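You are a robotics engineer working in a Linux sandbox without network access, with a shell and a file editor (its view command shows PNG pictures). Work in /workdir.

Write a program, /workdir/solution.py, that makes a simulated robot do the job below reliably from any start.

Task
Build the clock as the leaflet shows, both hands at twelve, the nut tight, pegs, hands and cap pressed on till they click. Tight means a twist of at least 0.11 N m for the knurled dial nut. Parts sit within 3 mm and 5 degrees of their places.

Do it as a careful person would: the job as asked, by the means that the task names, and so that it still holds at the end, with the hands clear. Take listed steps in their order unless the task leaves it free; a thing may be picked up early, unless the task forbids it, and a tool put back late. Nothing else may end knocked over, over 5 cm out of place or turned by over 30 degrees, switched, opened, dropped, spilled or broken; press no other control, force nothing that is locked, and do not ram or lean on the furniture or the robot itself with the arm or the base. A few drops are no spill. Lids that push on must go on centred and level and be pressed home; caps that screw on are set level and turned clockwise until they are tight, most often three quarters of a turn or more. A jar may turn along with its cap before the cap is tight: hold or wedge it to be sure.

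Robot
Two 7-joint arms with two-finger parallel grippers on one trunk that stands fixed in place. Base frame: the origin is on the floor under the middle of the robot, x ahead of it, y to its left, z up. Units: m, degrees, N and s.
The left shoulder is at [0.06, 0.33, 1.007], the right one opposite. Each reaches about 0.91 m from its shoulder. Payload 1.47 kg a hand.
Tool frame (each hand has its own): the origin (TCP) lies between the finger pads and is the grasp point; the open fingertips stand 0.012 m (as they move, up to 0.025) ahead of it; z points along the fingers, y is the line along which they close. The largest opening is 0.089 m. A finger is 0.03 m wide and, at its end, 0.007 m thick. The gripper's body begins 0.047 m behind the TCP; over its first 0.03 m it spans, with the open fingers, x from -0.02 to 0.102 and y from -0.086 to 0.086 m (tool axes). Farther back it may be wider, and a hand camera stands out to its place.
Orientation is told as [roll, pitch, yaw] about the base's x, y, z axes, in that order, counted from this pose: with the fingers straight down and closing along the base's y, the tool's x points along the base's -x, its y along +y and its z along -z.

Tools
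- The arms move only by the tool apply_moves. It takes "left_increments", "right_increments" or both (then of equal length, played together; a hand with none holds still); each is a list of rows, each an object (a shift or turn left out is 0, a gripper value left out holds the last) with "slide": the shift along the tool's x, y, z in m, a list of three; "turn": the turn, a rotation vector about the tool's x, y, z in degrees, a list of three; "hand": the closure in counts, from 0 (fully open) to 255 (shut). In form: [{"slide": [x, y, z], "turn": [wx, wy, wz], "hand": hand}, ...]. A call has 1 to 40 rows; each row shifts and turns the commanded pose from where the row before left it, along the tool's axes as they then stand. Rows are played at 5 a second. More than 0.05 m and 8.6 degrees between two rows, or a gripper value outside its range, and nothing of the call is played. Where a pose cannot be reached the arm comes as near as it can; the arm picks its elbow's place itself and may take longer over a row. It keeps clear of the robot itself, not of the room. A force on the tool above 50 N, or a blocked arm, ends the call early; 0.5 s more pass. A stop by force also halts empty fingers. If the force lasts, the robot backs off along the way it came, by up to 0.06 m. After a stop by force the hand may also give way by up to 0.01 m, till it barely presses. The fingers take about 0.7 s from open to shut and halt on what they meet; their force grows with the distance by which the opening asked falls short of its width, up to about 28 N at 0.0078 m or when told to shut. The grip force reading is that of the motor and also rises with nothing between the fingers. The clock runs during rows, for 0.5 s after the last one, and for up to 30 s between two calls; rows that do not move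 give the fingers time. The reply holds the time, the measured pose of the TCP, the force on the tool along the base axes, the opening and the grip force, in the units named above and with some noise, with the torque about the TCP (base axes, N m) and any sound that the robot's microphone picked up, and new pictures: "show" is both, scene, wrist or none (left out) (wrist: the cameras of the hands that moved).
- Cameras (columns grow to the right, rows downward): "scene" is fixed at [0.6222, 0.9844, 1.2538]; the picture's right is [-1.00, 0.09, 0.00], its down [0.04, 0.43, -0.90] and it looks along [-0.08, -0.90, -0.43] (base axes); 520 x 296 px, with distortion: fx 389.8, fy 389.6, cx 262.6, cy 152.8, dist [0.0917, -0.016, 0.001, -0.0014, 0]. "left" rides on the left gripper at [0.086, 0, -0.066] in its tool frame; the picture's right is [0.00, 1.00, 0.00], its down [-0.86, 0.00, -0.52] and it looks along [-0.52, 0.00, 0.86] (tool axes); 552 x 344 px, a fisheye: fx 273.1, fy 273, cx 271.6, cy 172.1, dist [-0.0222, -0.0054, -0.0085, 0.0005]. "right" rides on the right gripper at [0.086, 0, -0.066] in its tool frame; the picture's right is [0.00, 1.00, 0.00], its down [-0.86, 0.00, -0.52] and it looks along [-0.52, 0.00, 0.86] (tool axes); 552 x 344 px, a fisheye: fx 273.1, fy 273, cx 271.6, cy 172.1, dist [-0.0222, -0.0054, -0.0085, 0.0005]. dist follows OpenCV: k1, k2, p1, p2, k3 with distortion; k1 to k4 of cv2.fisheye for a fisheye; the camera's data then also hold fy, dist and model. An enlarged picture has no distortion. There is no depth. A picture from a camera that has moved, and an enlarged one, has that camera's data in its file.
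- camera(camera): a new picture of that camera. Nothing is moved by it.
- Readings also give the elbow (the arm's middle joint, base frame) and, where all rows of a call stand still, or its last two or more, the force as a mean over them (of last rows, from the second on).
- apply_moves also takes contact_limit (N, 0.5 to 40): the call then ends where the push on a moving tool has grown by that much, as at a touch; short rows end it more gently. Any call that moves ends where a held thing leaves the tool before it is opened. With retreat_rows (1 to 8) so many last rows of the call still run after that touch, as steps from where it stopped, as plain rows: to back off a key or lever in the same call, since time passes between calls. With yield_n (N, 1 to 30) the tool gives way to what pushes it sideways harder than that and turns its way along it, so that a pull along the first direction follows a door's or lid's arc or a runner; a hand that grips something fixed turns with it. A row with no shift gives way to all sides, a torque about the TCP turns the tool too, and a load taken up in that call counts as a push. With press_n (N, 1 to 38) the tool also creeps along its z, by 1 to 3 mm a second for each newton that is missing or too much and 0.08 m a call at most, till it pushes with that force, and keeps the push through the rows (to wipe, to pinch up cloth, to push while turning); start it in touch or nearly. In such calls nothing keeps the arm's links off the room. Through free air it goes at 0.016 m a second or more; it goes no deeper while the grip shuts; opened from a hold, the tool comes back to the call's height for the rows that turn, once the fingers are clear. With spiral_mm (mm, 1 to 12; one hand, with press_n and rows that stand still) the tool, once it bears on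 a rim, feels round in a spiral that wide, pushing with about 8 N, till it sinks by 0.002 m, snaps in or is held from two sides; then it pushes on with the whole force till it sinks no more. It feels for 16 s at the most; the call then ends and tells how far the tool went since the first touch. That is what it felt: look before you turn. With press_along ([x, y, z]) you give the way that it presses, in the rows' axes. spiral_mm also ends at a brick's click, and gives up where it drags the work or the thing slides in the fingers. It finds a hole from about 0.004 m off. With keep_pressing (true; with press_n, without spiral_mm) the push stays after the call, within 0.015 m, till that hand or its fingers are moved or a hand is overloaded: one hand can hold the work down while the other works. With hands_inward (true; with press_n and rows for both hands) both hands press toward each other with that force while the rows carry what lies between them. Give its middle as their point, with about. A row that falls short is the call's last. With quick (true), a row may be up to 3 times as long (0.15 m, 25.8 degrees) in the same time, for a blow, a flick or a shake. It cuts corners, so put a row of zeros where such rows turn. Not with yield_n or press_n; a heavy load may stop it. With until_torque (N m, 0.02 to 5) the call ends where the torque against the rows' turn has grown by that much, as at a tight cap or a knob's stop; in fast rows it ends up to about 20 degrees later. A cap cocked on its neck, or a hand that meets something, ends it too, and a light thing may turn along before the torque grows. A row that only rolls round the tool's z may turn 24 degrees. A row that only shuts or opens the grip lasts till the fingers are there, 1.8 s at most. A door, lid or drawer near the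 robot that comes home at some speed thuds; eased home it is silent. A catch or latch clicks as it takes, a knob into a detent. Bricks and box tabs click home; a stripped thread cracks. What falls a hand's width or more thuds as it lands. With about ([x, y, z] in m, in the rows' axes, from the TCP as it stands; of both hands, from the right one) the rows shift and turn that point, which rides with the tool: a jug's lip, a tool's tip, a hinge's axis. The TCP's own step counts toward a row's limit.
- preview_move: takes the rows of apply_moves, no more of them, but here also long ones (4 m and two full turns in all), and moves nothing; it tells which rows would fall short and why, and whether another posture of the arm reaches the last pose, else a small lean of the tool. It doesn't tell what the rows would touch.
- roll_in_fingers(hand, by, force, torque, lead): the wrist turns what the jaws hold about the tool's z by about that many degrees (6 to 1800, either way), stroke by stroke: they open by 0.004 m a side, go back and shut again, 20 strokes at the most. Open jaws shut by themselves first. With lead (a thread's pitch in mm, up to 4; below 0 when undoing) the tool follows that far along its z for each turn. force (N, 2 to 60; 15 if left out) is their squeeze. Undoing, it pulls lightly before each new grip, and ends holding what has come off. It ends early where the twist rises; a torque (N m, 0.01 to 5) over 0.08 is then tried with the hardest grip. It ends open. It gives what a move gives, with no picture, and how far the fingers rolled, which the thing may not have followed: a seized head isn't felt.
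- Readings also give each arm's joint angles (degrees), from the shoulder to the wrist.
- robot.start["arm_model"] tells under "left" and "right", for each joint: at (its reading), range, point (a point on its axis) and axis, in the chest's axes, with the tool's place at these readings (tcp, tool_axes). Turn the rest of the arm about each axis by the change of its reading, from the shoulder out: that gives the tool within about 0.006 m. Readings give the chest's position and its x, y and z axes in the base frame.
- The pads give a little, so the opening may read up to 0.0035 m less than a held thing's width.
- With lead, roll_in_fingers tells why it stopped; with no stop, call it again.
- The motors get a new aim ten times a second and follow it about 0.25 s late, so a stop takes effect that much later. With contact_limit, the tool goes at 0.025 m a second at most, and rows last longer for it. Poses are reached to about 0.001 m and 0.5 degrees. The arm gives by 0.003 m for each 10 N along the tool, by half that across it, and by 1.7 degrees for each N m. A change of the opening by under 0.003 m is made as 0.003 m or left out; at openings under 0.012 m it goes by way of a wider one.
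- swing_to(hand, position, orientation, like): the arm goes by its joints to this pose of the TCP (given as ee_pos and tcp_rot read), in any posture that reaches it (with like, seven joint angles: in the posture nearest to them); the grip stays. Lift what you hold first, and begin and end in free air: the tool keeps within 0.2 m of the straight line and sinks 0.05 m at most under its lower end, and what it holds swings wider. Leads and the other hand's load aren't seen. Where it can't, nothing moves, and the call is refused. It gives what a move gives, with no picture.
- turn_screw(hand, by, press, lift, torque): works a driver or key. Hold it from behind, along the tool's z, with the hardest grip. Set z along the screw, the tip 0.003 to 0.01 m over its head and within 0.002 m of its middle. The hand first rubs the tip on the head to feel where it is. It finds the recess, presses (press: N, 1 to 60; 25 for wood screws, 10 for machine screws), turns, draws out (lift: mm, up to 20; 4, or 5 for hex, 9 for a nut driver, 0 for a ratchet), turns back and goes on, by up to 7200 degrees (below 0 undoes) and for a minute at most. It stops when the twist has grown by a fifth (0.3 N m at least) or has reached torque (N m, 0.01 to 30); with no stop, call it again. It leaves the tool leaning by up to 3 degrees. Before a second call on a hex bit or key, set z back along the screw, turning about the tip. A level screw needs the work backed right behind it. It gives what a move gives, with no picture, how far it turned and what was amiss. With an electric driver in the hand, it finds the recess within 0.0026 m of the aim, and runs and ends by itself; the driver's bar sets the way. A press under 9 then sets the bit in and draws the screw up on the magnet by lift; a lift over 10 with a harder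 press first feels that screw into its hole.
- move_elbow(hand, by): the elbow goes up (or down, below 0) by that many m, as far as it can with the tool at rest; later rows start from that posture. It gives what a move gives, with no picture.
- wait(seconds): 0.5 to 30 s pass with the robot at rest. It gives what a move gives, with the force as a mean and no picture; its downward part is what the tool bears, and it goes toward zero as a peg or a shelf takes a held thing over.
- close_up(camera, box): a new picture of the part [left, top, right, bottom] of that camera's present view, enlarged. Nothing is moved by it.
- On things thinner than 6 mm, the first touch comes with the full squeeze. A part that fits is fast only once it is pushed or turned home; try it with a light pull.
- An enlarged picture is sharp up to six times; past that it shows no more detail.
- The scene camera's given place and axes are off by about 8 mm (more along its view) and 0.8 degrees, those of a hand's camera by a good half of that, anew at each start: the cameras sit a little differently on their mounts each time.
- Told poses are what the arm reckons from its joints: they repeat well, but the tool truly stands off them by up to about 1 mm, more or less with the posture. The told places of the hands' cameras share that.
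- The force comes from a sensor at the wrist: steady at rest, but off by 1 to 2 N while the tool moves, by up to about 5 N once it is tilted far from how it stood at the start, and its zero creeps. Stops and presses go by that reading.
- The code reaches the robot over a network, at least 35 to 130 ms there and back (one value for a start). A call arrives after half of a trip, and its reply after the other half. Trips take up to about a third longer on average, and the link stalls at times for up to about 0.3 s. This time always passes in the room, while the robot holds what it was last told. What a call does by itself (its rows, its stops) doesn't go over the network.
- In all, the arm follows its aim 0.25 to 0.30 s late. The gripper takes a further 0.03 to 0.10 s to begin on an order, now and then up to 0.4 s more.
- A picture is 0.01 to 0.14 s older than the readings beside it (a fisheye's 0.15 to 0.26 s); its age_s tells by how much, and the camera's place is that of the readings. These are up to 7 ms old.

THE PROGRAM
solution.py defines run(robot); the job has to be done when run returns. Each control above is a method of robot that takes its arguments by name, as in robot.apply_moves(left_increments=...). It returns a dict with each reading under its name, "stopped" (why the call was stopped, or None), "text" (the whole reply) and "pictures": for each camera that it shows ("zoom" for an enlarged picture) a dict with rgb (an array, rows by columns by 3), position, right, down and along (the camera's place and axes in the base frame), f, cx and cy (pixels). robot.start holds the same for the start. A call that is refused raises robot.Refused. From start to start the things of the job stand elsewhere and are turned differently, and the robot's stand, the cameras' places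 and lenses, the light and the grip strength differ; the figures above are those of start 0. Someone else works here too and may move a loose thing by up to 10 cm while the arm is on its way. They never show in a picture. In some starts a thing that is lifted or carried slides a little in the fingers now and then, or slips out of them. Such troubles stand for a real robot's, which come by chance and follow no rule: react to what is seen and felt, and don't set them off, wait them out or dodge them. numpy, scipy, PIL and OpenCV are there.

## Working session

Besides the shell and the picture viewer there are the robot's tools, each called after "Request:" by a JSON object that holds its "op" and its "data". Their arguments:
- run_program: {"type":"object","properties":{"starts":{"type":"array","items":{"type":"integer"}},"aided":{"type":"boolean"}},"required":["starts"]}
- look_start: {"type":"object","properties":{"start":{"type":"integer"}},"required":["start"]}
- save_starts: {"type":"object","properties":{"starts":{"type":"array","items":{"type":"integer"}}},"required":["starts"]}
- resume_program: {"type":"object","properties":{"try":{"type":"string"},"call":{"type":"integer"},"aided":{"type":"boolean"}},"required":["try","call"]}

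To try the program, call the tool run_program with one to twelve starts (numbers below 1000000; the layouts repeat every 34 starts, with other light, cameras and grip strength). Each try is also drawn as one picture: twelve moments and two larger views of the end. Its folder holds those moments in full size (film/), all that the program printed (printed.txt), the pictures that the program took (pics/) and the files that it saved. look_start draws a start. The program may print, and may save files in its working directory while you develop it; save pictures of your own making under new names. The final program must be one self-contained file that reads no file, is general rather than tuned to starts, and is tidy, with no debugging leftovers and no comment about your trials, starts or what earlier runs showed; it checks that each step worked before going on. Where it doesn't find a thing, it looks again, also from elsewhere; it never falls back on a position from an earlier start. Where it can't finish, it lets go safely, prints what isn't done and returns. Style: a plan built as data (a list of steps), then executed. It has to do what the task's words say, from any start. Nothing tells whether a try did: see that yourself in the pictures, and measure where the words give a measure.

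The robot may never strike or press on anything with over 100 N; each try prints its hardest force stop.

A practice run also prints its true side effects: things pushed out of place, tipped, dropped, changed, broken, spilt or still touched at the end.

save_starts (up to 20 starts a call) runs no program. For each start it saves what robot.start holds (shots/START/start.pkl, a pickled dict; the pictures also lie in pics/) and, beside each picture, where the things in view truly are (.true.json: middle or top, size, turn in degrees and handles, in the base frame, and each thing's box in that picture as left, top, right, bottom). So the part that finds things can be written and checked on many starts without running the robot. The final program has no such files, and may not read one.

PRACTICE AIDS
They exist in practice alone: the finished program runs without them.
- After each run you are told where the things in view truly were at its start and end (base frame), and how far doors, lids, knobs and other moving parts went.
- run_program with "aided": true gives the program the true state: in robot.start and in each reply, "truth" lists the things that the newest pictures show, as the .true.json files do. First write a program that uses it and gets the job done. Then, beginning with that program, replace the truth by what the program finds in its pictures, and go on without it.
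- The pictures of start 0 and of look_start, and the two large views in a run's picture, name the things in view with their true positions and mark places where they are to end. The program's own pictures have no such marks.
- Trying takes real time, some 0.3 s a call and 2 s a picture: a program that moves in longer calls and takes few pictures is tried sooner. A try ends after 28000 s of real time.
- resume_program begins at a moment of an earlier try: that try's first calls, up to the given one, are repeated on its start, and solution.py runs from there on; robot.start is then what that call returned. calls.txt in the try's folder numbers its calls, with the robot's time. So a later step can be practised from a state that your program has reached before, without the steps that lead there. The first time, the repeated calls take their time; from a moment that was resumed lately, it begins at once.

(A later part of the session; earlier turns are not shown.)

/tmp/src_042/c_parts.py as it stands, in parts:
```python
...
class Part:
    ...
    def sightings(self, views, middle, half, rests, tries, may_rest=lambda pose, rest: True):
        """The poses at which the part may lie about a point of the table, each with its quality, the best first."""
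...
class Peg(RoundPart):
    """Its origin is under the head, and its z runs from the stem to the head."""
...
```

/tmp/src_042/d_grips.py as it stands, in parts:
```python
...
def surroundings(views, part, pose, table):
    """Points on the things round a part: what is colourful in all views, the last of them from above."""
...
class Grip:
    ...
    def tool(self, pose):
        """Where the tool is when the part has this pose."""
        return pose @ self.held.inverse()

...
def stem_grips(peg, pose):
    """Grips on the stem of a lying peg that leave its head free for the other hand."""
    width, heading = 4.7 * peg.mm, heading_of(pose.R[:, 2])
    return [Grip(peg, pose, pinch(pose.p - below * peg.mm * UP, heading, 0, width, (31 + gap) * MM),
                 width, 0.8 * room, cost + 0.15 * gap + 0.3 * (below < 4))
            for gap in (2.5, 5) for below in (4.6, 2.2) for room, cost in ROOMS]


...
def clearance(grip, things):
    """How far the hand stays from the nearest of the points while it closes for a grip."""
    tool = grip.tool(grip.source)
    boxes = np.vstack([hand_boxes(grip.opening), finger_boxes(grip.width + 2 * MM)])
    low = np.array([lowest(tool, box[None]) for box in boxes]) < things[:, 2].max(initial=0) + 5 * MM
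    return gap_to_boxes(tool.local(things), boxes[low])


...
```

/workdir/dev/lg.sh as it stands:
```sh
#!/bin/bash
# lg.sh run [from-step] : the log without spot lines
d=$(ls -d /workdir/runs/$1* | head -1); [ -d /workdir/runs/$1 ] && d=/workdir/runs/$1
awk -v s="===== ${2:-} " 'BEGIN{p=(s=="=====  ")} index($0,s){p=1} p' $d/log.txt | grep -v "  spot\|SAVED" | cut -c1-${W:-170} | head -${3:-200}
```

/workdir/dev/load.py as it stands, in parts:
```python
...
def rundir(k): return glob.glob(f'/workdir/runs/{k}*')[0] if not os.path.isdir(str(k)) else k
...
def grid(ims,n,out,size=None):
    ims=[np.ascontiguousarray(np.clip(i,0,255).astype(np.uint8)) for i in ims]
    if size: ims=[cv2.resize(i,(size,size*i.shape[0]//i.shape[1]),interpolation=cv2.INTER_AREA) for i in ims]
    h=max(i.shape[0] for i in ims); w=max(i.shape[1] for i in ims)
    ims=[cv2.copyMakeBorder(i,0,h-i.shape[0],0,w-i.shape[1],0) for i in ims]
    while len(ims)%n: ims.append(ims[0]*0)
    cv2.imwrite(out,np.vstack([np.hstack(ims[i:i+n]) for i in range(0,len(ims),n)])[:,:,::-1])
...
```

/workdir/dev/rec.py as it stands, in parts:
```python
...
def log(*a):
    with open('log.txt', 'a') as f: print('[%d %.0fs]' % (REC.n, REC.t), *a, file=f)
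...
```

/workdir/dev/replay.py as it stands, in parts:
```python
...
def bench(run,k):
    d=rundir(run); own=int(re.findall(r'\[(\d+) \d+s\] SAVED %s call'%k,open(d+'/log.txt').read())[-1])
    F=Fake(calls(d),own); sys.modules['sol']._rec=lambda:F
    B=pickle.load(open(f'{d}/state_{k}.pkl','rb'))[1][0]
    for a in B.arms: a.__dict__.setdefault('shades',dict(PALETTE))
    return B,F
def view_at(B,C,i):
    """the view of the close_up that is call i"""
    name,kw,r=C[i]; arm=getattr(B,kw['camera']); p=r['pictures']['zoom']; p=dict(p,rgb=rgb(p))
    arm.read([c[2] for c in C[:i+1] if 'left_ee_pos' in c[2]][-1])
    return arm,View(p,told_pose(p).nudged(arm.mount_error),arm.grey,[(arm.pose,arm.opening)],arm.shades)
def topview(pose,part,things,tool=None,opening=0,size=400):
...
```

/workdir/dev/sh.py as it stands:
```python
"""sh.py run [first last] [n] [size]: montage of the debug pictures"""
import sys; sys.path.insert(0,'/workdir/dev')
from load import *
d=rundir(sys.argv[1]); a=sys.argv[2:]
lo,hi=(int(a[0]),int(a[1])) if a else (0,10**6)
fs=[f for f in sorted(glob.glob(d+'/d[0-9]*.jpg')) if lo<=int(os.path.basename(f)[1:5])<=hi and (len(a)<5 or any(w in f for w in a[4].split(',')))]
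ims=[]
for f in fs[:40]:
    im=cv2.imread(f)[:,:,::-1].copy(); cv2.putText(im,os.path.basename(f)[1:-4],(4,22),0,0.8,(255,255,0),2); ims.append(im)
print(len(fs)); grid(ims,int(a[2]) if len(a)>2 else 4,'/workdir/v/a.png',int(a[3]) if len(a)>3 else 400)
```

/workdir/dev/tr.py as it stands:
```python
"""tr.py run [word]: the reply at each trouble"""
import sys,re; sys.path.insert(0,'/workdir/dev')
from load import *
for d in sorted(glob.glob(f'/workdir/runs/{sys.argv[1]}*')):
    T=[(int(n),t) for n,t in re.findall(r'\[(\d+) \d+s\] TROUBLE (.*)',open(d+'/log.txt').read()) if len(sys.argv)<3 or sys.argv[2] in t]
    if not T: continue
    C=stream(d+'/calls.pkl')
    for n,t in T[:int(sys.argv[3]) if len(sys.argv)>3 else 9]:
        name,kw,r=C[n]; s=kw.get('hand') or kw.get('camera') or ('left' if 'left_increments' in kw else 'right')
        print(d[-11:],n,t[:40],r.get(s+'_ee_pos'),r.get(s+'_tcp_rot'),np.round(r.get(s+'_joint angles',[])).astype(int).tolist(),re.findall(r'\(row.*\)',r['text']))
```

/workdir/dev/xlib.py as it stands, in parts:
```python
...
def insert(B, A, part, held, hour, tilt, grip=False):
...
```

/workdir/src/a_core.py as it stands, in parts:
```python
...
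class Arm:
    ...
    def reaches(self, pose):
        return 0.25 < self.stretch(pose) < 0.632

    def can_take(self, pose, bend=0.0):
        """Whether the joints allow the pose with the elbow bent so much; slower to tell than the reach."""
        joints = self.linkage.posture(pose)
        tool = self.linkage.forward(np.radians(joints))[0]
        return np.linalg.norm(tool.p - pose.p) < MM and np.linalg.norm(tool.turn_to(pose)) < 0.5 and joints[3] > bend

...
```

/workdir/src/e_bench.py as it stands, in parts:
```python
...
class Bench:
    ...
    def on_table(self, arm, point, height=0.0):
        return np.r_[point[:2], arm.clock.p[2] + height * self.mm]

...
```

```bash
cd /workdir && python dev/sh.py 043_start13 391 600 5 380 inspect,close; sed -n 54,239p runs/043_start13/log.txt | grep -v "  spot" | cut -c1-150 | head -40
```

```text
10
[103 124s] ===== 4 put the rubber washer on the shaft cpu 8
[103 124s] SAVED 4 call 103
[117 139s] inspect rubber washer ([480.9, 296.7, 749.0], [0.3, -0.4, -1.7]) tilt 0 0.89 17.8
[131 152s] inspect rubber washer ([480.9, 296.7, 749.2], [0.7, 0.3, 0.1]) tilt 1 0.88 18.3
[145 166s] inspect rubber washer ([480.9, 296.8, 748.8], [-1.0, -0.8, -1.6]) tilt 1 0.85 19.1
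[166 200s] inspect rubber washer ([841.0, 85.6, 741.8], [0.0, 0.2, 1.3]) tilt 0 0.24 7.1
[177 215s] inspect rubber washer ([726.0, 267.2, 742.0], [0.2, -0.1, 3.3]) tilt 0 0.15 11.0
[226 283s] inspect rubber washer ([724.4, 341.1, 743.7], [-0.1, -0.2, 0.3]) tilt 0 0.16 8.7
[237 294s] inspect rubber washer ([720.9, 305.2, 749.2], [-0.0, 0.1, -0.5]) tilt 0 0.12 7.0
[237 294s] TROUBLE a place cannot be looked at
[246 305s] clock right [-0.3, 0.2, 0.0] 2.42
[247 305s] sits ([0.0, 0.0, 0.0], [0.0, 0.0, 0.0]) 0.0 0.3
[263 322s] inspect rubber washer ([480.8, 296.7, 749.2], [-0.1, 0.2, -0.2]) tilt 0 0.88 18.3
[266 327s] close [0.0, -0.1, 0.0] 1.0 w 24.6 cost 0.60 ([-13.2, 0.0, 23.2], [-125.1, 78.7, -51.9])
[270 334s] picked [0.2, 0.0, -0.5] w 25.2 [-0.7 -0.1  0.1] 8.9
[274 338s] REFUSED swing_to it found no way there; nothing moved
[275 339s] REFUSED swing_to it found no way there; nothing moved
[279 345s] shaft [-0.1, -0.1, 0.0] 0.64
[282 353s] feel [0.0, 0.0, 0.0] [0.2, 0.0, 1.0] through 13.3
[291 371s] ram 0 [0.3, -0.2, -1.2]
[296 377s] clock right [-0.2, 0.1, 0.0] 2.42
[297 377s] sits ([0.3, -0.2, 0.3], [0.0, 0.0, 0.3]) 1.0 16.6
[297 377s] ===== 5 put the dial on cpu 17
```

View /workdir/v/a.png

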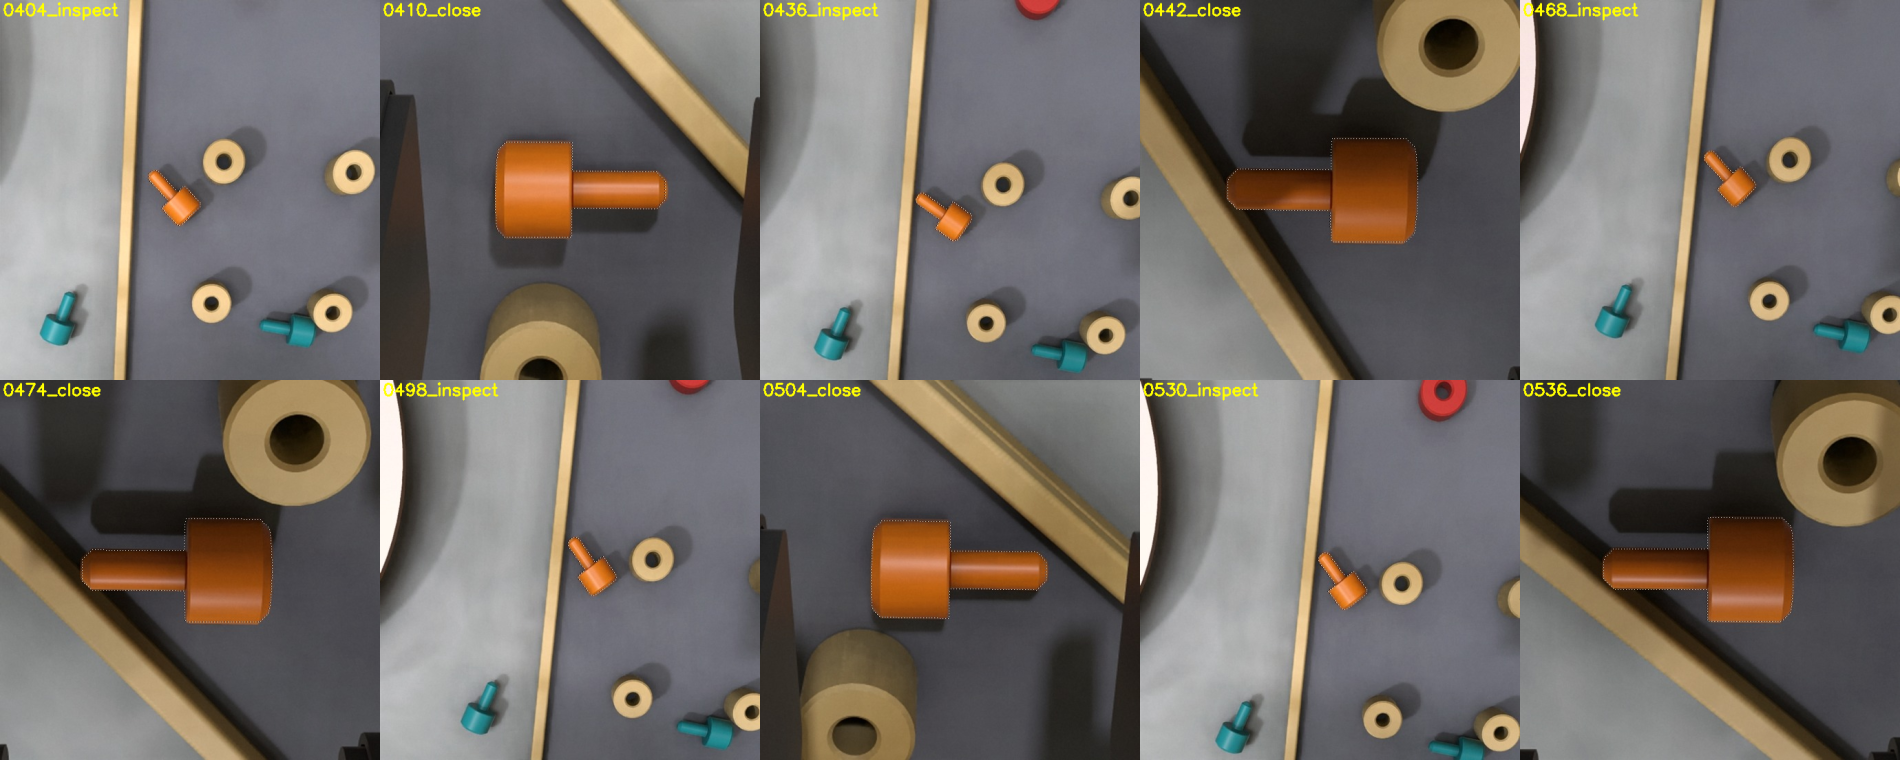

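```bash
cd /workdir && for d in runs/04[23]*; do echo $d $(grep -h "calibrated" $d/log.txt | sed 's/.*calibrated//; s/\[0.0, 0.0,//' | cut -c1-70 | tr '\n' ' '); grep -h "inspect rubber\|inspect brass" $d/log.txt | head -2 | cut -c1-110; done; ls runs/043_start13 | grep -v "^d[0-9]" | head -30
```

```text
runs/042_start12 left ([653.9, -41.4, 732.3], -5.8]) 0.0010090297295695441 right ([654.1, -40.1, 732.6], -5.7]) 0.0010083856545818695
[114 134s] inspect rubber washer ([568.7, 285.7, 745.7], [-1.2, 0.6, 0.3]) tilt 1 0.91 17.1
runs/042_start4 left ([730.3, -82.9, 749.4], -4.8]) 0.0010622336241376052 right ([732.4, -81.5, 749.2], -4.7]) 0.0010707146468394053
[113 137s] inspect rubber washer ([631.6, 255.5, 763.1], [-1.5, -0.3, 0.3]) tilt 2 0.87 19.4
runs/042_start6 left ([726.5, -49.2, 736.1], 4.0]) 0.0011005521164011835 right ([725.6, -49.3, 736.2], 4.0]) 0.0010974766054077498
[111 126s] inspect rubber washer ([609.5, 298.1, 750.7], [-0.1, -0.0, -1.1]) tilt 0 0.91 18.0
runs/042_start7 left ([655.9, 1.2, 732.1], 3.4]) 0.0009845234386651755 right ([655.0, 0.8, 731.9], 3.3]) 0.0009823257242768852
[158 197s] inspect rubber washer ([564.3, 338.3, 744.5], [0.4, 0.4, -0.5]) tilt 1 0.88 14.4
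[1219 1600s] inspect brass washer ([564.6, 407.4, 744.5], [-0.3, 0.1, 1.1]) tilt 0 1.0 45.7
runs/042_start8 left ([671.5, -24.9, 744.0], 2.6]) 0.0010271144968570637 right ([671.5, -23.7, 744.3], 2.7]) 0.0010278723400173136
[114 134s] inspect rubber washer ([587.0, 344.9, 757.9], [-1.1, 0.4, 0.5]) tilt 1 0.91 15.4
runs/042_start9 left ([668.1, -2.3, 731.2], -0.8]) 0.0010428416025229815 right ([668.2, -2.0, 731.3], -0.7]) 0.0010445276089762507
[169 204s] inspect rubber washer ([535.0, 325.5, 739.8], [-0.1, -0.1, -1.3]) tilt 0 0.58 13.3
[1913 2465s] inspect brass washer ([794.4, -370.0, 741.7], [1.2, 0.5, 0.5]) tilt 1 0.91 32.2
runs/043_start10 left ([727.6, -105.6, 739.9], 0.9]) 0.001026537128994085 right ([729.6, -105.7, 740.6], 0.9]) 0.0010347845984536317
[119 150s] inspect rubber washer ([595.1, 260.2, 753.2], [1.1, -0.7, -0.2]) tilt 1 0.9 19.9
runs/043_start12 left ([654.0, -41.4, 731.5], -5.8]) 0.0010113991912154884 right ([654.1, -40.1, 732.7], -5.7]) 0.0010084383208253049
[120 141s] inspect rubber washer ([568.7, 285.3, 745.6], [-0.2, 0.3, 0.6]) tilt 0 0.88 16.9
[1140 1453s] inspect brass washer ([566.1, 356.3, 745.7], [-0.8, 0.3, 0.5]) tilt 1 1.0 31.2
runs/043_start13 left ([655.8, -28.2, 736.9], 2.4]) 0.0010278634309972478 right ([654.1, -27.7, 735.4], 2.4]) 0.0010264972110260017
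[117 139s] inspect rubber washer ([480.9, 296.7, 749.0], [0.3, -0.4, -1.7]) tilt 0 0.89 17.8
[131 152s] inspect rubber washer ([480.9, 296.7, 749.2], [0.7, 0.3, 0.1]) tilt 1 0.88 18.3
runs/043_start14 left ([651.2, -62.5, 731.5], 1.5]) 0.0010050848617587885 right ([650.6, -62.8, 732.2], 1.5]) 0.0010015432069552881
[127 157s] inspect rubber washer ([574.1, 294.1, 744.4], [-1.4, -0.2, 0.4]) tilt 1 0.89 16.2
runs/043_start15 left ([703.2, -70.6, 731.9], -1.9]) 0.0009838920086627865 right ([702.6, -70.0, 731.7], -1.8]) 0.0009826276804932252
[125 157s] inspect rubber washer ([593.7, 269.2, 744.8], [0.8, -0.0, 0.2]) tilt 1 0.9 14.0
runs/043_start16 left ([633.0, -11.2, 749.0], -4.8]) 0.001095218520530136 right ([632.0, -10.9, 749.6], -4.8]) 0.0010908150501988908
[152 187s] inspect rubber washer ([576.4, 346.6, 763.4], [-0.8, 0.1, 0.6]) tilt 1 0.88 12.4
runs/043_start17 left ([645.6, -25.6, 735.5], 0.9]) 0.0011025779192152937 right ([644.2, -25.0, 738.4], 0.9]) 0.001088077053685468
[123 150s] inspect rubber washer ([554.1, 354.2, 750.6], [0.6, -0.2, -0.2]) tilt 1 0.91 12.2
[1321 1776s] inspect brass washer ([561.8, 431.4, 750.2], [-0.3, -0.0, -2.4]) tilt 0 1.0 33.9
runs/043_start2 left ([628.8, 148.6, 745.2], 7.4]) 0.0010910289886451373 right ([628.5, 148.3, 743.8], 7.4]) 0.0010963044553148943
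runs/043_start3 left ([711.3, -92.6, 750.7], -7.8]) 0.0010117572791372299 right ([710.7, -91.9, 750.5], -7.9]) 0.001009857869710022
[121 152s] inspect rubber washer ([653.5, 246.4, 763.7], [0.1, 0.1, 0.4]) tilt 0 0.88 20.0
runs/043_start4 left ([730.5, -82.9, 750.0], -4.8]) 0.0010615832544696969 right ([732.3, -81.4, 749.2], -4.7]) 0.0010693374437133832
[119 144s] inspect rubber washer ([631.8, 255.5, 763.2], [-0.9, 0.1, -0.7]) tilt 1 0.9 19.4
runs/043_start6 left ([726.4, -49.2, 735.6], 4.1]) 0.0011028223725617183 right ([725.7, -49.2, 736.0], 4.0]) 0.0010984800930759426
[120 143s] inspect rubber washer ([609.6, 298.4, 748.9], [2.3, -0.4, 1.3]) tilt 2 0.86 18.7
runs/043_start8 left ([671.8, -24.9, 744.3], 2.6]) 0.0010264236003302413 right ([671.2, -23.8, 744.5], 2.7]) 0.0010259554672731547
[154 193s] inspect rubber washer ([586.8, 344.9, 757.6], [-0.2, -0.1, 0.6]) tilt 0 0.9 15.1
[1505 2029s] inspect brass washer ([589.8, 417.4, 757.2], [-0.3, 0.7, -0.2]) tilt 1 1.0 35.7
calls.pkl
calls.txt
film
film.png
log.txt
pics
printed.txt
solution.py
state_1.pkl
state_2.pkl
state_3.pkl
state_4.pkl
state_5.pkl
state_6.pkl
state_7.pkl
```

```bash
cd /workdir && W=190 dev/lg.sh 043_start16 14 | tail -50; python dev/tr.py 043_start16; n=$(grep "===== 14" runs/043_start16/log.txt | sed 's/^\[\([0-9]*\) .*/\1/'); python dev/sh.py 043_start16 $n 9000 5 380 inspect,close
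```

```text
[933 1256s] ===== 14 press a teal peg in at 7 cpu 36
[949 1275s] inspect teal peg ([521.7, -307.6, 761.7], [101.2, -41.4, 101.2]) tilt 90 0.88 40.6
[949 1275s] relocate  gap -0.7
[955 1285s] close [0.2, -0.2, 0.0] 0.98 w 23.5 cost 1.39 ([-12.7, 1.4, 25.0], [-80.0, 49.0, 49.1])
[958 1291s] picked [0.0, -0.9, -0.2] w 11.0 [1.7 1.8 0.6] 28.1
[958 1291s] TROUBLE the teal peg is not in the fingers
[967 1302s] clock right [0.2, -0.1, 0.0] -6.93
[968 1302s] sits ([0.0, 0.0, 0.0], [0.0, 0.0, 0.0]) 0.0 0.0
[979 1316s] inspect teal peg ([520.6, -305.2, 761.9], [93.5, -50.1, 93.1]) tilt 90 0.93 40.9
[979 1316s] relocate  gap -2.2
[985 1325s] close [0.0, 0.3, 0.0] 0.98 w 23.5 cost 1.63 ([-14.2, 1.4, 24.3], [-84.8, 35.0, 35.4])
[989 1331s] TROUBLE something is in the way of the teal peg
[997 1342s] clock right [-0.1, 0.0, 0.0] -6.93
[998 1342s] sits ([0.0, 0.0, 0.0], [0.0, 0.0, 0.0]) 0.0 0.0
[1009 1357s] inspect teal peg ([520.3, -305.4, 761.7], [93.6, -50.3, 93.0]) tilt 90 0.93 41.2
[1009 1357s] relocate  gap -2.8
[1015 1367s] close [0.0, 0.4, 0.0] 0.98 w 13.1 cost 1.30 ([-7.1, 0.0, 25.3], [153.1, -0.1, -94.6])
[1019 1372s] TROUBLE something is in the way of the teal peg
[1027 1385s] clock right [0.1, 0.3, 0.0] -6.97
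[1028 1385s] sits ([0.0, 0.0, 0.0], [0.0, 0.0, 0.0]) 0.0 0.0
[1039 1397s] inspect teal peg ([521.0, -306.7, 761.4], [93.4, -49.9, 93.3]) tilt 90 0.91 41.2
[1039 1397s] relocate  gap -3.0
[1045 1406s] close [-0.1, -0.1, 0.0] 0.97 w 23.5 cost 1.36 ([-12.7, 1.4, 25.0], [-80.0, 49.0, 49.1])
[1049 1412s] TROUBLE something is in the way of the teal peg
[1057 1422s] clock right [0.1, -0.2, 0.0] -6.99
[1058 1422s] sits ([0.0, 0.0, 0.0], [0.0, 0.0, 0.0]) 0.0 0.0
[1069 1435s] inspect teal peg ([521.2, -306.6, 761.9], [93.8, -50.3, 92.7]) tilt 91 0.92 40.8
[1069 1435s] relocate  gap -2.1
[1075 1445s] close [0.1, 0.3, 0.0] 0.97 w 23.5 cost 2.36 ([-12.7, 1.4, 24.9], [-79.6, 48.5, 49.4])
[1079 1450s] TROUBLE something is in the way of the teal peg
043_start16 82 the movement has moved None None [] []
043_start16 958 the teal peg is not in the fingers [0.5209, -0.3077, 0.7895] [0.1, 27.2, -134.5] [-1, 12, 2, 140, 66, 20, -106] []
043_start16 989 something is in the way of the teal peg [0.5144, -0.3079, 0.792] [-0.1, 45.2, -146.6] [-21, 27, -1, 147, -62, -43, 8] []
043_start16 1019 something is in the way of the teal peg [0.5235, -0.3087, 0.7918] [-0.1, 27.1, -56.1] [-8, 26, 2, 112, 22, 61, -144] []
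043_start16 1049 something is in the way of the teal peg [0.5205, -0.3049, 0.7918] [-0.2, 27.3, -146.0] [4, 11, 1, 141, 75, 13, -100] []
043_start16 1079 something is in the way of the teal peg [0.5207, -0.305, 0.7922] [0.2, 26.9, -146.5] [5, 11, 1, 141, 74, 12, -99] []
10
```

View /workdir/v/a.png

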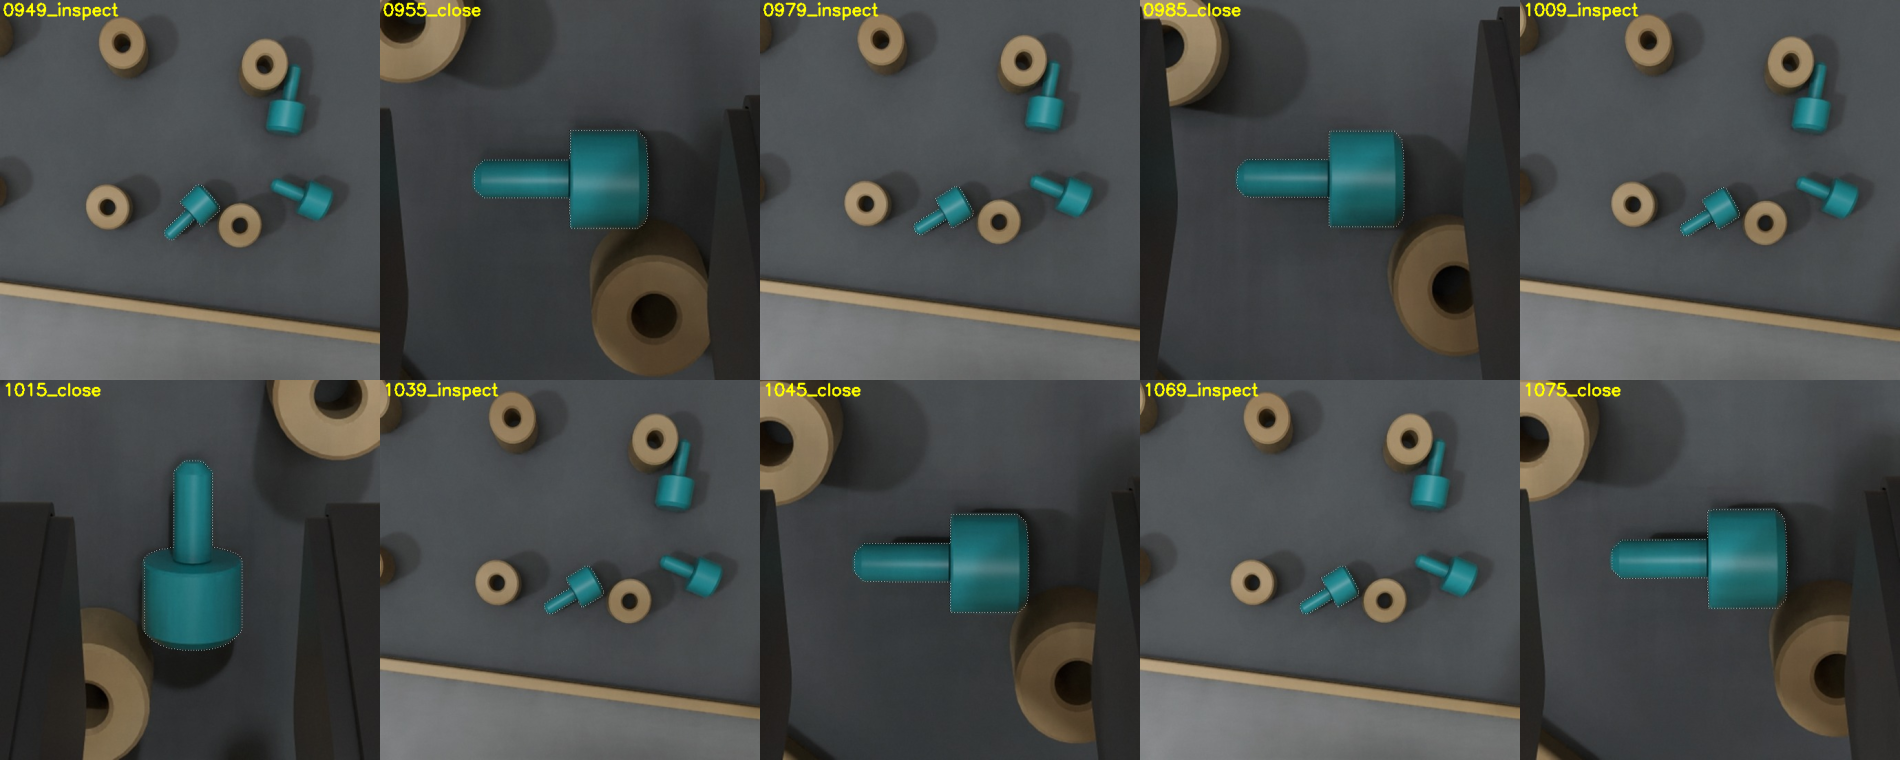

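```bash
cd /workdir && cat dev/load.py | head -60; cat > dev/q3.py <<'EOF'
"""q3.py run state callOfLastInspectView colour: surroundings and grips"""
import sys; sys.path.insert(0,'/workdir/dev')
from replay import *
def scene(run,k,i,colour):
    B,F=bench(run,k); C=F.C
    idx=[j for j in range(i+1) if C[j][0]=='close_up'][-3:]
    views=[]
    for j in idx: arm,v=view_at(B,C,j); views.append(v)
    line=[l for l in open(rundir(run)+'/log.txt') if l.startswith('[%d '%i) and 'inspect' in l][0]
    spot=np.array(eval(re.search(r'\((\[.*?\])',line).group(1)))/1000
    part=Peg(B.mm,colour)
    pose,q=part.sightings(views,B.on_table(arm,spot),0.025,part.rests,3)[0]
    return B,arm,part,pose,views,surroundings(views,part,pose,arm.clock.p[2])
if __name__=='__main__':
    ims=[]
    for run,k,i,c in (('043_start16',14,949,'teal'),('043_start16',14,979,'teal'),('043_start13',7,404,'orange'),('043_start13',7,436,'orange')):
        B,arm,part,pose,views,things=scene(run,k,i,c)
        G=stem_grips(part,pose)
        print([ (round(clearance(g,things)*1000,1),arm.reaches(g.tool(pose)),arm.can_take(g.tool(pose))) for g in G])
        g=G[1]; ims.append(topview(pose,part,things,g.tool(pose),g.opening))
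    grid(ims,4,'/workdir/v/a.png',400)
EOF
python dev/q3.py
```

```text
import pickle,glob,cv2,numpy as np,os
def stream(f):
    out=[]
    if not os.path.exists(f): return out
    with open(f,'rb') as h:
        while True:
            try: out.append(pickle.load(h))
            except EOFError: return out
def rundir(k): return glob.glob(f'/workdir/runs/{k}*')[0] if not os.path.isdir(str(k)) else k
def calls(k):
    d=rundir(k); C=stream(d+'/calls.pkl'); files=sorted(glob.glob(d+'/pics/*.png'),key=lambda f:int(os.path.basename(f).split('_')[0]))
    z=[f for f in files if 'zoom' in f]; i=0
    for name,kw,r in C:
        for c,p in r['pictures'].items():
            if c=='zoom': p['file']=z[i] if i<len(z) else None; i+=1
    return C
def rgb(p): return cv2.imread(p['file'])[:,:,::-1].copy()
def program():
    import sys,types
    g={'__name__':'sol'}
    for f in sorted(glob.glob('/workdir/src/*.py')): exec(compile(open(f).read(),f,'exec'),g)
    m=types.ModuleType('sol'); m.__dict__.update(g); sys.modules['sol']=m; m._rec=lambda:None
    return g
def kept(k):
    C=calls(k); out=stream(rundir(k)+'/keep.pkl')
    for e in out:
        p=C[e['n']][2].get('pictures',{}).get('zoom') if e['n']<len(C) else None
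        e['pic']=p
        e['reading']=[c[2] for c in C[:e['n']+1] if 'time' in c[2]][-1]
    return out
def grid(ims,n,out,size=None):
    ims=[np.ascontiguousarray(np.clip(i,0,255).astype(np.uint8)) for i in ims]
    if size: ims=[cv2.resize(i,(size,size*i.shape[0]//i.shape[1]),interpolation=cv2.INTER_AREA) for i in ims]
    h=max(i.shape[0] for i in ims); w=max(i.shape[1] for i in ims)
    ims=[cv2.copyMakeBorder(i,0,h-i.shape[0],0,w-i.shape[1],0) for i in ims]
    while len(ims)%n: ims.append(ims[0]*0)
    cv2.imwrite(out,np.vstack([np.hstack(ims[i:i+n]) for i in range(0,len(ims),n)])[:,:,::-1])
class Data:
    """views of a survey run"""
    def __init__(s,run,g):
        s.g=g; s.K=kept(run); s.cal=[e for e in s.K if e['tag']=='calib'][0]['out']; s.grey={}
        for side in('left','right'):
            e=[e for e in s.K if e['tag']=='case' and e['side']==side][0]
            s.grey[side]=1; v=s.view(e); ring=s.cal[side][0]
            px=v.pixels(ring[:3]+g['circle'](0.088,-0.024)); px=px[v.shows(px)].astype(int)
            m=np.median(v.rgb[px[:,1],px[:,0]],axis=0); s.grey[side]=m/m.mean()
        s.ring=s.cal['right'][0]; s.k=s.ring[3]/0.06
    def table(s,side): return s.cal[side][0][2]-0.0236*s.k
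    def view(s,e):
        g=s.g; p=dict(e['pic']); p['rgb']=rgb(p); side=e['side']; r=e['reading']
        R=g['Rotation'].from_euler('xyz',r[side+'_tcp_rot'],degrees=True).as_matrix()@g['FINGERS_DOWN']
        return g['View'](p,g['told_pose'](p).nudged(s.cal[side][1]),s.grey[side],[(g['Pose'](r[side+'_ee_pos'],R),r[side+'_opening'])])
    def of(s,tag,name='',side=None): return [e for e in s.K if e['tag']==tag and name in e.get('thing',{}).get('name','') and side in(None,e['side'])]
def draw(g,view,groups,zoom=1,crop=None):
    im=cv2.resize(np.clip(view.rgb,0,255).astype(np.uint8),None,fx=zoom,fy=zoom,interpolation=cv2.INTER_CUBIC); allp=[]
    for pieces in groups:
        ends,sh,n=g['outline'](view,pieces,3.0)
        px=(view.pixels(g['between'](pieces,ends,sh))+0.5)*zoom-0.5; allp.append((view.pixels(np.vstack(pieces))+0.5)*zoom)
        for p in px:
            x,y=np.round(p).astype(int)
[(np.float64(-3.1), np.True_, np.True_), (np.float64(-2.2), np.True_, np.True_), (np.float64(-1.7), np.True_, np.True_), (np.float64(-1.3), np.True_, np.True_), (np.float64(-3.1), np.True_, np.True_), (np.float64(-2.2), np.True_, np.True_), (np.float64(-1.7), np.True_, np.True_), (np.float64(-1.3), np.True_, np.True_)]
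[(np.float64(-3.3), np.True_, np.True_), (np.float64(-3.1), np.True_, np.True_), (np.float64(-3.5), np.True_, np.True_), (np.float64(-1.7), np.True_, np.True_), (np.float64(-3.3), np.True_, np.True_), (np.float64(-3.1), np.True_, np.True_), (np.float64(-3.5), np.True_, np.True_), (np.float64(-1.7), np.True_, np.True_)]
[(np.float64(-3.5), np.True_, np.True_), (np.float64(-3.5), np.True_, np.True_), (np.float64(-3.3), np.True_, np.True_), (np.float64(-3.2), np.True_, np.True_), (np.float64(-3.5), np.True_, np.True_), (np.float64(-3.5), np.True_, np.True_), (np.float64(-3.3), np.True_, np.True_), (np.float64(-3.2), np.True_, np.True_)]
[(np.float64(-3.4), np.True_, np.True_), (np.float64(-3.5), np.True_, np.True_), (np.float64(-2.3), np.True_, np.True_), (np.float64(-2.2), np.True_, np.True_), (np.float64(-3.4), np.True_, np.True_), (np.float64(-3.5), np.True_, np.True_), (np.float64(-2.3), np.True_, np.True_), (np.float64(-2.2), np.True_, np.True_)]
```

View /workdir/v/a.png

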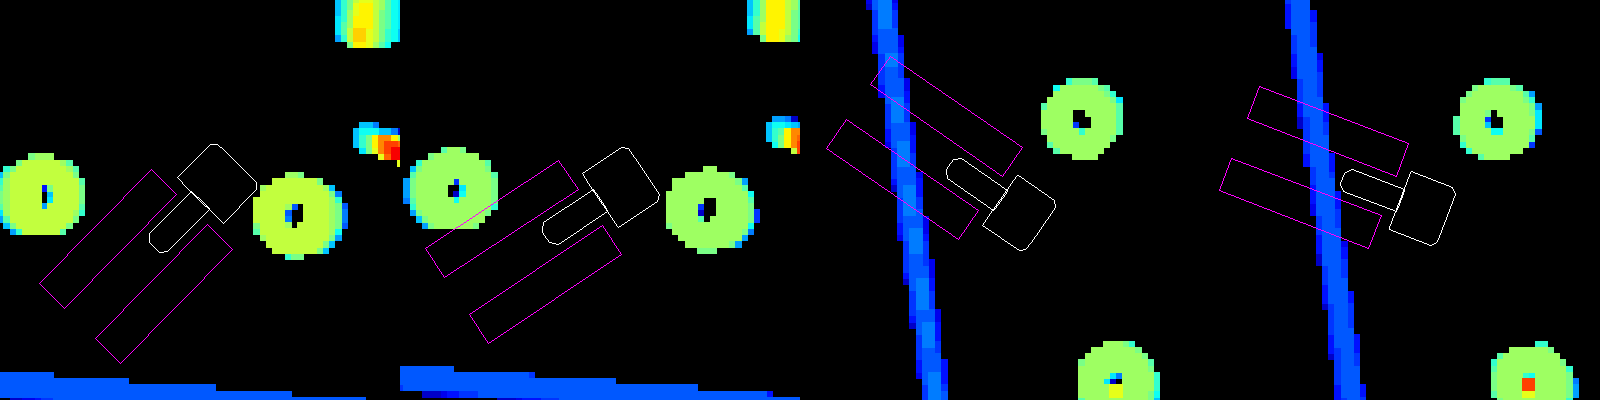

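```bash
cd /workdir && for d in runs/04[23]*; do echo $d face $(grep -h "\] face" $d/log.txt | awk '{print $4}' | tr '\n' ' ') ; done; cat runs/043*/log.txt runs/042*/log.txt| grep TROUBLE | sed 's/.*TROUBLE//' | cut -c1-70 | sort | uniq -c | sort -rn; for s in 17 8 14 15; do grep -B4 "TROUBLE" runs/043_start$s/log.txt | grep -v "  spot" | cut -c1-170 | grep -B4 -v "falls short" | grep -B4 "TROUBLE" | head -36; echo; done
```

```text
runs/042_start12 face -1.5 -0.8
runs/042_start4 face
runs/042_start6 face
runs/042_start7 face -1.1 -1.0 -1.8 -1.1 -0.5 -0.7 -0.9 -0.5 -1.8 -1.8 -1.2 -1.4
runs/042_start8 face
runs/042_start9 face -1.9 -1.2 -2.0 -1.2 -1.0 -1.4 -0.7 -1.4 -0.9 -1.4 -1.3 -1.9
runs/043_start10 face 0.7
runs/043_start12 face -0.7 -0.9 -1.4 -0.5 -0.0 -0.6 -1.4 -1.6 -1.3 -0.3 -0.8 -1.7
runs/043_start13 face -0.4
runs/043_start14 face
runs/043_start15 face -1.1
runs/043_start16 face -1.1 -1.8 -0.6 -0.9 -0.6 -0.6 -1.4 -1.2
runs/043_start17 face -1.7 -0.7 -0.8 -0.8 -0.8 -1.0 -0.5 -0.6 -0.4 -0.5 -1.4 -0.6
runs/043_start2 face
runs/043_start3 face
runs/043_start4 face
runs/043_start6 face -0.7
runs/043_start8 face -1.8 -0.9 -1.0 -1.2 -0.7 -1.6 -1.0 -1.3 -1.2 -1.4 -1.2 -1.3
     37  the left arm falls short
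      7  the orange peg is not in the fingers
      7  no orange peg is found
      4  the brass washer does not go into place
      4  something is in the way of the teal peg
      3  the teal peg is not in the fingers
      3  the orange peg has moved
      3  the movement is not in the fingers
      3  the movement has moved
      2  the rubber washer is not in the fingers
      2  something is in the way of the orange peg
      1  the orange peg has not clicked
      1  the case is not where it was
      1  stopped in row 24 (left hand): the held thing left the tool; the comm
      1  stopped in row 1 (right hand): the held thing left the tool; the comm
      1  no movement is found
      1  a place cannot be looked at
[276 375s] inspect orange peg ([532.0, -287.8, 749.3], [-72.0, -67.9, -71.6]) tilt 90 0.89 42.0
[276 375s] relocate  gap 2.7
[283 387s] close [1.3, -0.2, 0.0] 0.96 w 23.4 cost 1.71 ([-12.7, 1.4, 25.0], [-79.8, 48.7, 49.2])
[288 394s] picked [0.4, 0.1, 0.0] w 10.9 [-0.4 -0.5 -0.2] 27.7
[288 394s] TROUBLE the orange peg is not in the fingers
--
[1037 1396s] inspect teal peg ([522.5, -134.7, 750.4], [-11.3, -90.3, -11.1]) tilt 91 0.9 43.1
[1040 1402s] close [0.5, 0.1, 0.0] 0.99 w 5.1 cost 1.55 ([21.0, 0.0, 22.3], [-0.0, 89.2, -0.0])
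[1045 1409s] picked [0.5, -0.1, 0.0] w 0.0 [-1.5 -0.5  0.7] 22.5
[1045 1409s] TROUBLE the teal peg is not in the fingers
--
[1055 1422s] sits ([0.0, 0.0, 0.0], [0.0, 0.0, 0.0]) 0.0 0.0
[1066 1436s] inspect teal peg ([520.0, -132.4, 750.5], [-19.2, -88.7, -18.8]) tilt 90 0.83 42.4
[1069 1442s] close [0.1, 0.0, 0.0] 0.99 w 5.1 cost 1.55 ([21.0, 0.0, 22.3], [0.1, 89.7, 0.1])
[1073 1448s] picked [0.3, 0.8, -0.4] w 0.0 [-1.4 -0.3 -0.3] 22.9
[1073 1448s] TROUBLE the teal peg is not in the fingers
--
[1161 1556s] inspect teal peg ([505.5, -125.0, 750.7], [24.6, -89.2, 23.8]) tilt 92 0.8 43.9
[1161 1556s] relocate  gap 1.3
[1167 1566s] close [1.7, -0.1, 0.0] 0.91 w 23.4 cost 1.49 ([-12.6, 1.4, 24.8], [-79.1, 47.7, 50.0])
[1172 1573s] TROUBLE stopped in row 1 (right hand): the held thing left the tool; the commanded pose is now the measured one

[377 509s] clock left [-0.7, 0.0, 0.0] 3.41
[378 509s] sits ([-0.6, -1.3, 1.4], [-0.0, -0.0, 0.4]) 0.57 21.9
[385 522s] fingertips tilt 10 height 3.1
[391 531s] press 0:-0 3:0.3 6:0.5 9:0.5 12:0.6 15:0.8 18:2.1 [-1.8, -2.5, -2.1] False
[393 534s] TROUBLE the orange peg has not clicked
--
[439 588s] inspect orange peg ([638.6, -294.1, 756.1], [120.9, -12.5, 120.9]) tilt 90 0.86 40.8
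[439 588s] relocate  gap 4.3
[445 595s] close [0.0, 0.0, 0.0] 0.0 w 22.1 cost 0.58 ([12.0, 1.3, 20.1], [-69.4, 69.2, 69.1])
[445 595s] TROUBLE the orange peg has moved

[79 93s] inspect movement ([570.4, 193.7, 737.2], [-1.0, 1.4, -66.7]) tilt 2 0.8 44.7
[82 98s] close [0.0, -0.3, 0.0] 0.6 w 51.1 cost 0.28 ([-11.9, 0.0, 32.7], [173.0, -0.6, 44.1])
[85 104s] picked [0.4, 0.1, 0.9] w 53.7 [ 0.9 -0.2  1.6] 27.4
[90 112s] TROUBLE the case is not where it was
--
[234 323s] close [0.3, -0.1, 0.0] 1.0 w 4.7 cost 0.38 ([18.5, 0.0, 20.1], [0.0, 89.9, 0.0])
[239 330s] picked [-0.7, 0.6, 0.3] w 4.8 [0.  0.  0.2] 26.1
[248 346s] in hand [-0.5, 0.1, 0.0] [0.1 0.7 0. ] 1.0
[253 356s] meet [601.3, -300.8, 830.6] [1.0, -0.2, 0.0] 1.0 tilt 30 [ -24.6   34.8    3.8  109.    68.7   70.9 -174.9] [ 39.6  77.  -16.5  34.9 -89.3 -40.5  54.5]
[254 357s] TROUBLE the left arm falls short
--
[269 378s] sits ([0.0, 0.0, 0.0], [0.0, 0.0, 0.0]) 0.0 0.0
[273 385s] in hand [0.0, 0.0, 0.0] [0.1 0.2 0. ] 1.0
[278 393s] meet [600.5, -300.6, 831.4] [1.3, 0.0, 0.0] 1.0 tilt 30 [ -24.8   34.8    4.   108.9   68.4   71.1 -175. ] [ 37.4  75.8  -7.6  35.8 -98.  -37.2  54.8]
[280 396s] taken [-9.7, 6.7, 6.4] w 0.0 [ 1.2 -0.5 -0.1]
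[280 396s] TROUBLE the orange peg is not in the fingers
[295 417s] clock right [-0.3, 0.1, 0.0] 1.86
[296 417s] sits ([2.3, -0.2, 4.5], [0.0, 0.0, 0.1]) 0.11 1.5
[300 424s] in hand [0.0, 0.0, 0.0] [-0.   0.1  0. ] 1.0
[305 432s] meet [600.9, -300.3, 831.3] [0.9, 0.0, 0.0] 1.0 tilt 30 [ -25.    35.     4.3  108.7   68.1   71.1 -174.7] [  38.    78.3  -10.7   29.8 -100.   -38.4   60.6]
[306 433s] TROUBLE the left arm falls short
[320 452s] clock right [0.1, -0.1, 0.0] 1.85
[321 452s] sits ([2.2, 0.2, 4.5], [-0.0, 0.0, -0.2]) 0.1 1.2
[325 459s] in hand [0.0, 0.0, 0.0] [ 0. -0.  0.] 1.0
[330 468s] meet [601.0, -301.3, 831.8] [0.9, 0.1, 0.0] 1.0 tilt 30 [ -24.8   34.8    3.9  108.9   68.4   71.1 -174.7] [ 40.1  76.3 -16.9  36.1 -88.4 -40.3  54. ]
[331 469s] TROUBLE the left arm falls short

[125 157s] inspect rubber washer ([593.7, 269.2, 744.8], [0.8, -0.0, 0.2]) tilt 1 0.9 14.0
[128 161s] close [-0.3, 0.1, 0.0] 0.98 w 23.6 cost 0.00 ([-13.2, 0.0, 23.3], [-163.0, 9.1, -67.5])
[133 169s] picked [0.3, -0.3, -0.7] w 22.0 [0.3 0.8 0. ] 0.8
[138 175s] shaft [0.4, -0.1, 0.0] 0.66
[144 186s] TROUBLE stopped in row 24 (left hand): the held thing left the tool; the commanded pose is now the measured one
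--
[325 451s] inspect orange peg ([644.6, -419.0, 742.6], [-104.8, -37.6, -104.1]) tilt 90 0.95 38.0
[328 455s] close [0.1, -0.4, 0.0] 1.0 w 4.6 cost 0.38 ([18.5, 0.0, 20.2], [0.0, 89.6, 0.0])
[332 461s] picked [0.5, 0.3, -0.2] w 4.3 [-0.4 -0.3  0.2] 25.8
[339 471s] in hand [0.3, 0.1, 0.0] [ 0.4  0.9 -0. ] 1.0
[343 478s] TROUBLE the left arm falls short
[357 498s] clock right [0.1, -0.2, 0.0] -1.72
[358 498s] sits ([0.0, 0.0, 0.0], [0.0, 0.0, 0.0]) 0.0 0.0
[362 505s] in hand [0.0, 0.0, 0.0] [-0.1  0.3 -0. ] 1.0
[366 512s] TROUBLE the left arm falls short
[380 533s] clock right [-0.1, 0.0, 0.0] -1.75
[381 533s] sits ([0.0, 0.0, 0.0], [0.0, 0.0, 0.0]) 0.0 0.0
[385 540s] in hand [0.0, 0.0, 0.0] [-0.1  0.1 -0. ] 1.0
[389 547s] TROUBLE the left arm falls short
[403 568s] clock right [-0.1, 0.0, 0.0] -1.73
[404 568s] sits ([0.0, 0.0, 0.0], [0.0, 0.0, 0.0]) 0.0 0.0
[408 576s] in hand [-0.1, 0.0, 0.0] [ 0.1 -0.  -0. ] 1.0
[412 583s] TROUBLE the left arm falls short
```

```bash
cd /workdir && cat > dev/q4.py <<'EOF'
import re,glob,numpy as np,sys
from scipy.spatial.transform import Rotation
tip=lambda w: np.sqrt(55**2-(w/2-9)**2)-29.9
from collections import defaultdict
S=defaultdict(list)
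for d in sorted(glob.glob('/workdir/runs/0[2-9]*/log.txt')):
    if d.split('/')[-2][:3]<sys.argv[1]: continue
    L=[l for l in open(d) if '  spot' not in l]; name=''
    for i,l in enumerate(L):
        if '] inspect' in l: name=l.split('inspect ')[1].split(' (')[0]
        m=re.search(r'close .* w ([\d.]+) cost ([\d.]+) \((\[.*?\]), (\[.*?\])\)',l)
        if m and 'peg' in name and i+2<len(L):
            w=float(m[1]); p=eval(m[3]); R=Rotation.from_rotvec(eval(m[4]),degrees=True).as_matrix()
            if 'has moved' in L[i+1]: continue
            kind='stem' if w<7 else 'head' if w<15 else 'ends'
            if kind=='head' and R[2,2]<-0.4 and p[2]>26: kind='upright'
            res='way' if 'in the way' in L[i+1] else re.search(r'w ([\d.]+)',L[i+1])[1] if 'picked' in L[i+1] else '?'
            bad='!' if 'TROUBLE' in L[i+2] or res in('way','?') else ''
            S[kind,round(p[0]/3)*3,round(tip(w)-p[2])].append(res+bad)
for k in sorted(S): print(k,len(S[k]),' '.join(S[k][:30]))
EOF
python dev/q4.py 020; W=170 dev/lg.sh 043_start8 6 24
```

```text
('ends', -15, 1) 2 way! 22.9
('ends', -12, 0) 8 10.4! 10.0! 11.0! way! 10.9! 23.5 ?! 24.1
('ends', -12, 2) 6 23.8 23.8 23.8 23.5 21.5 23.5
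('ends', -12, 4) 1 21.9
('ends', -12, 5) 5 23.8 21.5 23.6 23.5 21.8
('ends', 0, 1) 1 21.8
('ends', 0, 3) 2 23.5 22.6
('ends', 0, 5) 4 21.9 23.8 21.9 23.6
('ends', 12, 1) 5 22.3 21.5 10.4! 10.4! 10.4!
('ends', 12, 5) 2 21.1 22.6
('head', -18, 1) 1 11.8
('head', -15, 4) 1 11.5
('head', -15, 5) 1 12.0
('head', -15, 6) 1 12.4
('head', -9, -1) 1 11.5
('head', -6, 0) 1 way!
('head', -6, 1) 3 11.9 12.0 11.9
('head', -6, 5) 5 13.3 12.6 12.6 12.6 12.6
('head', 6, 1) 2 12.0 11.2
('head', 6, 5) 4 12.4 13.3 13.2 12.6
('head', 18, 3) 1 13.3
('head', 18, 5) 4 12.4 12.0 12.4 13.3
('stem', -12, -3) 1 4.8
('stem', 18, 2) 3 4.3 way! way!
('stem', 18, 4) 6 4.3 4.8 4.3 4.3 4.3 4.3
('stem', 18, 5) 49 5.0 5.0 5.0 5.0 5.0 5.0 5.0 5.0 4.7 5.3 4.8 4.7 4.7 4.7 4.7 4.7 4.7 4.7 4.7 4.3 5.0 5.0 5.0 5.0 5.0 4.8 5.3 5.3 5.3 5.3
('stem', 21, 2) 2 0.0! 0.0!
('stem', 21, 5) 3 4.8 5.3 5.1
('upright', -15, -3) 34 13.3 13.3 13.3 12.5 12.0 12.0 12.0 12.0 12.0 12.0 12.7 12.7 12.7 12.7 12.4 12.5 12.5 11.9 12.5 12.5 12.5 12.4 12.1 13.3 13.3 13.3 13.3 13.6 13.3 13.3
('upright', -12, -3) 1 13.3
('upright', -9, -2) 1 12.9
('upright', -9, -1) 2 12.4 12.4
[239 323s] ===== 6 press an orange peg in at 12 cpu 13
[250 335s] inspect orange peg ([717.1, -292.7, 755.3], [-68.2, -68.9, -69.5]) tilt 89 0.95 40.8
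[253 340s] close [0.4, -0.3, 0.0] 1.0 w 4.8 cost 0.38 ([18.5, 0.0, 20.0], [-0.1, 91.0, -0.1])
[256 344s] picked [-0.1, 0.9, 0.1] w 4.8 [ 0.5 -0.1 -0.2] 26.1
[262 354s] in hand [0.1, 0.2, 0.0] [ 0.3 -0.   0. ] 0.99
[267 363s] meet [599.9, -238.4, 846.8] [-0.8, -0.8, 0.0] 1.0 tilt 30 [ -17.9   29.9    4.6  114.3   74.1   66.2 -174.2] [ 28.2  58.3   3.2  71.9 -84.  -36.5  23.1]
[269 366s] taken [0.2, -0.3, -0.1] w 12.6 [ 1.4 -0.2  0.7]
[275 376s] REFUSED swing_to it found no way there; nothing moved
[279 381s] hole [[0.5, 0.1, 0.0]]
[280 381s] in hand [-0.2, 0.0, -0.1] [ 0. -0.  0.] 0.92
[282 385s] face -1.8
[287 391s] feel [0.0, 0.0, 0.0] [-0.1, 0.0, 7.4] through 9.4
[295 402s] press 0:-0 3:-0.2 5:0.9 5:3.1 8:3.6 9:4.3 12:5.1 14:5.5 12:9.5 [-0.7, 0.6, -9.5] True
[302 410s] clock left [-1.4, 1.0, 0.0] 3.62
[303 410s] sits ([0.4, -0.2, -0.7], [0.0, -0.0, -0.6]) 0.55 27.4
[303 410s] ===== 7 press an orange peg in at 3 cpu 15
[319 428s] inspect orange peg ([686.2, -358.4, 755.2], [-60.9, -74.4, -60.4]) tilt 90 0.97 41.2
[322 433s] close [0.5, -0.3, 0.0] 1.0 w 4.8 cost 0.38 ([18.5, 0.0, 20.0], [0.2, 89.8, 0.2])
[326 438s] picked [0.0, 0.8, 0.3] w 4.8 [0.2 0.  0.1] 26.5
[332 446s] in hand [0.0, 0.1, 0.0] [0.4 1.7 0. ] 1.0
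[337 453s] meet [600.6, -237.3, 847.4] [0.4, -0.8, 0.0] 0.99 tilt 30 [ -17.2   30.     3.8  114.3   74.7   66.8 -174.3] [ 28.3  57.8   3.2  72.  -84.5 -35.5  23.8]
[339 456s] taken [0.1, 0.1, 0.0] w 12.6 [ 1.2 -0.8  1.1]
[345 466s] REFUSED swing_to it found no way there; nothing moved
[349 471s] hole [[-0.2, -0.8, 0.0]]
```

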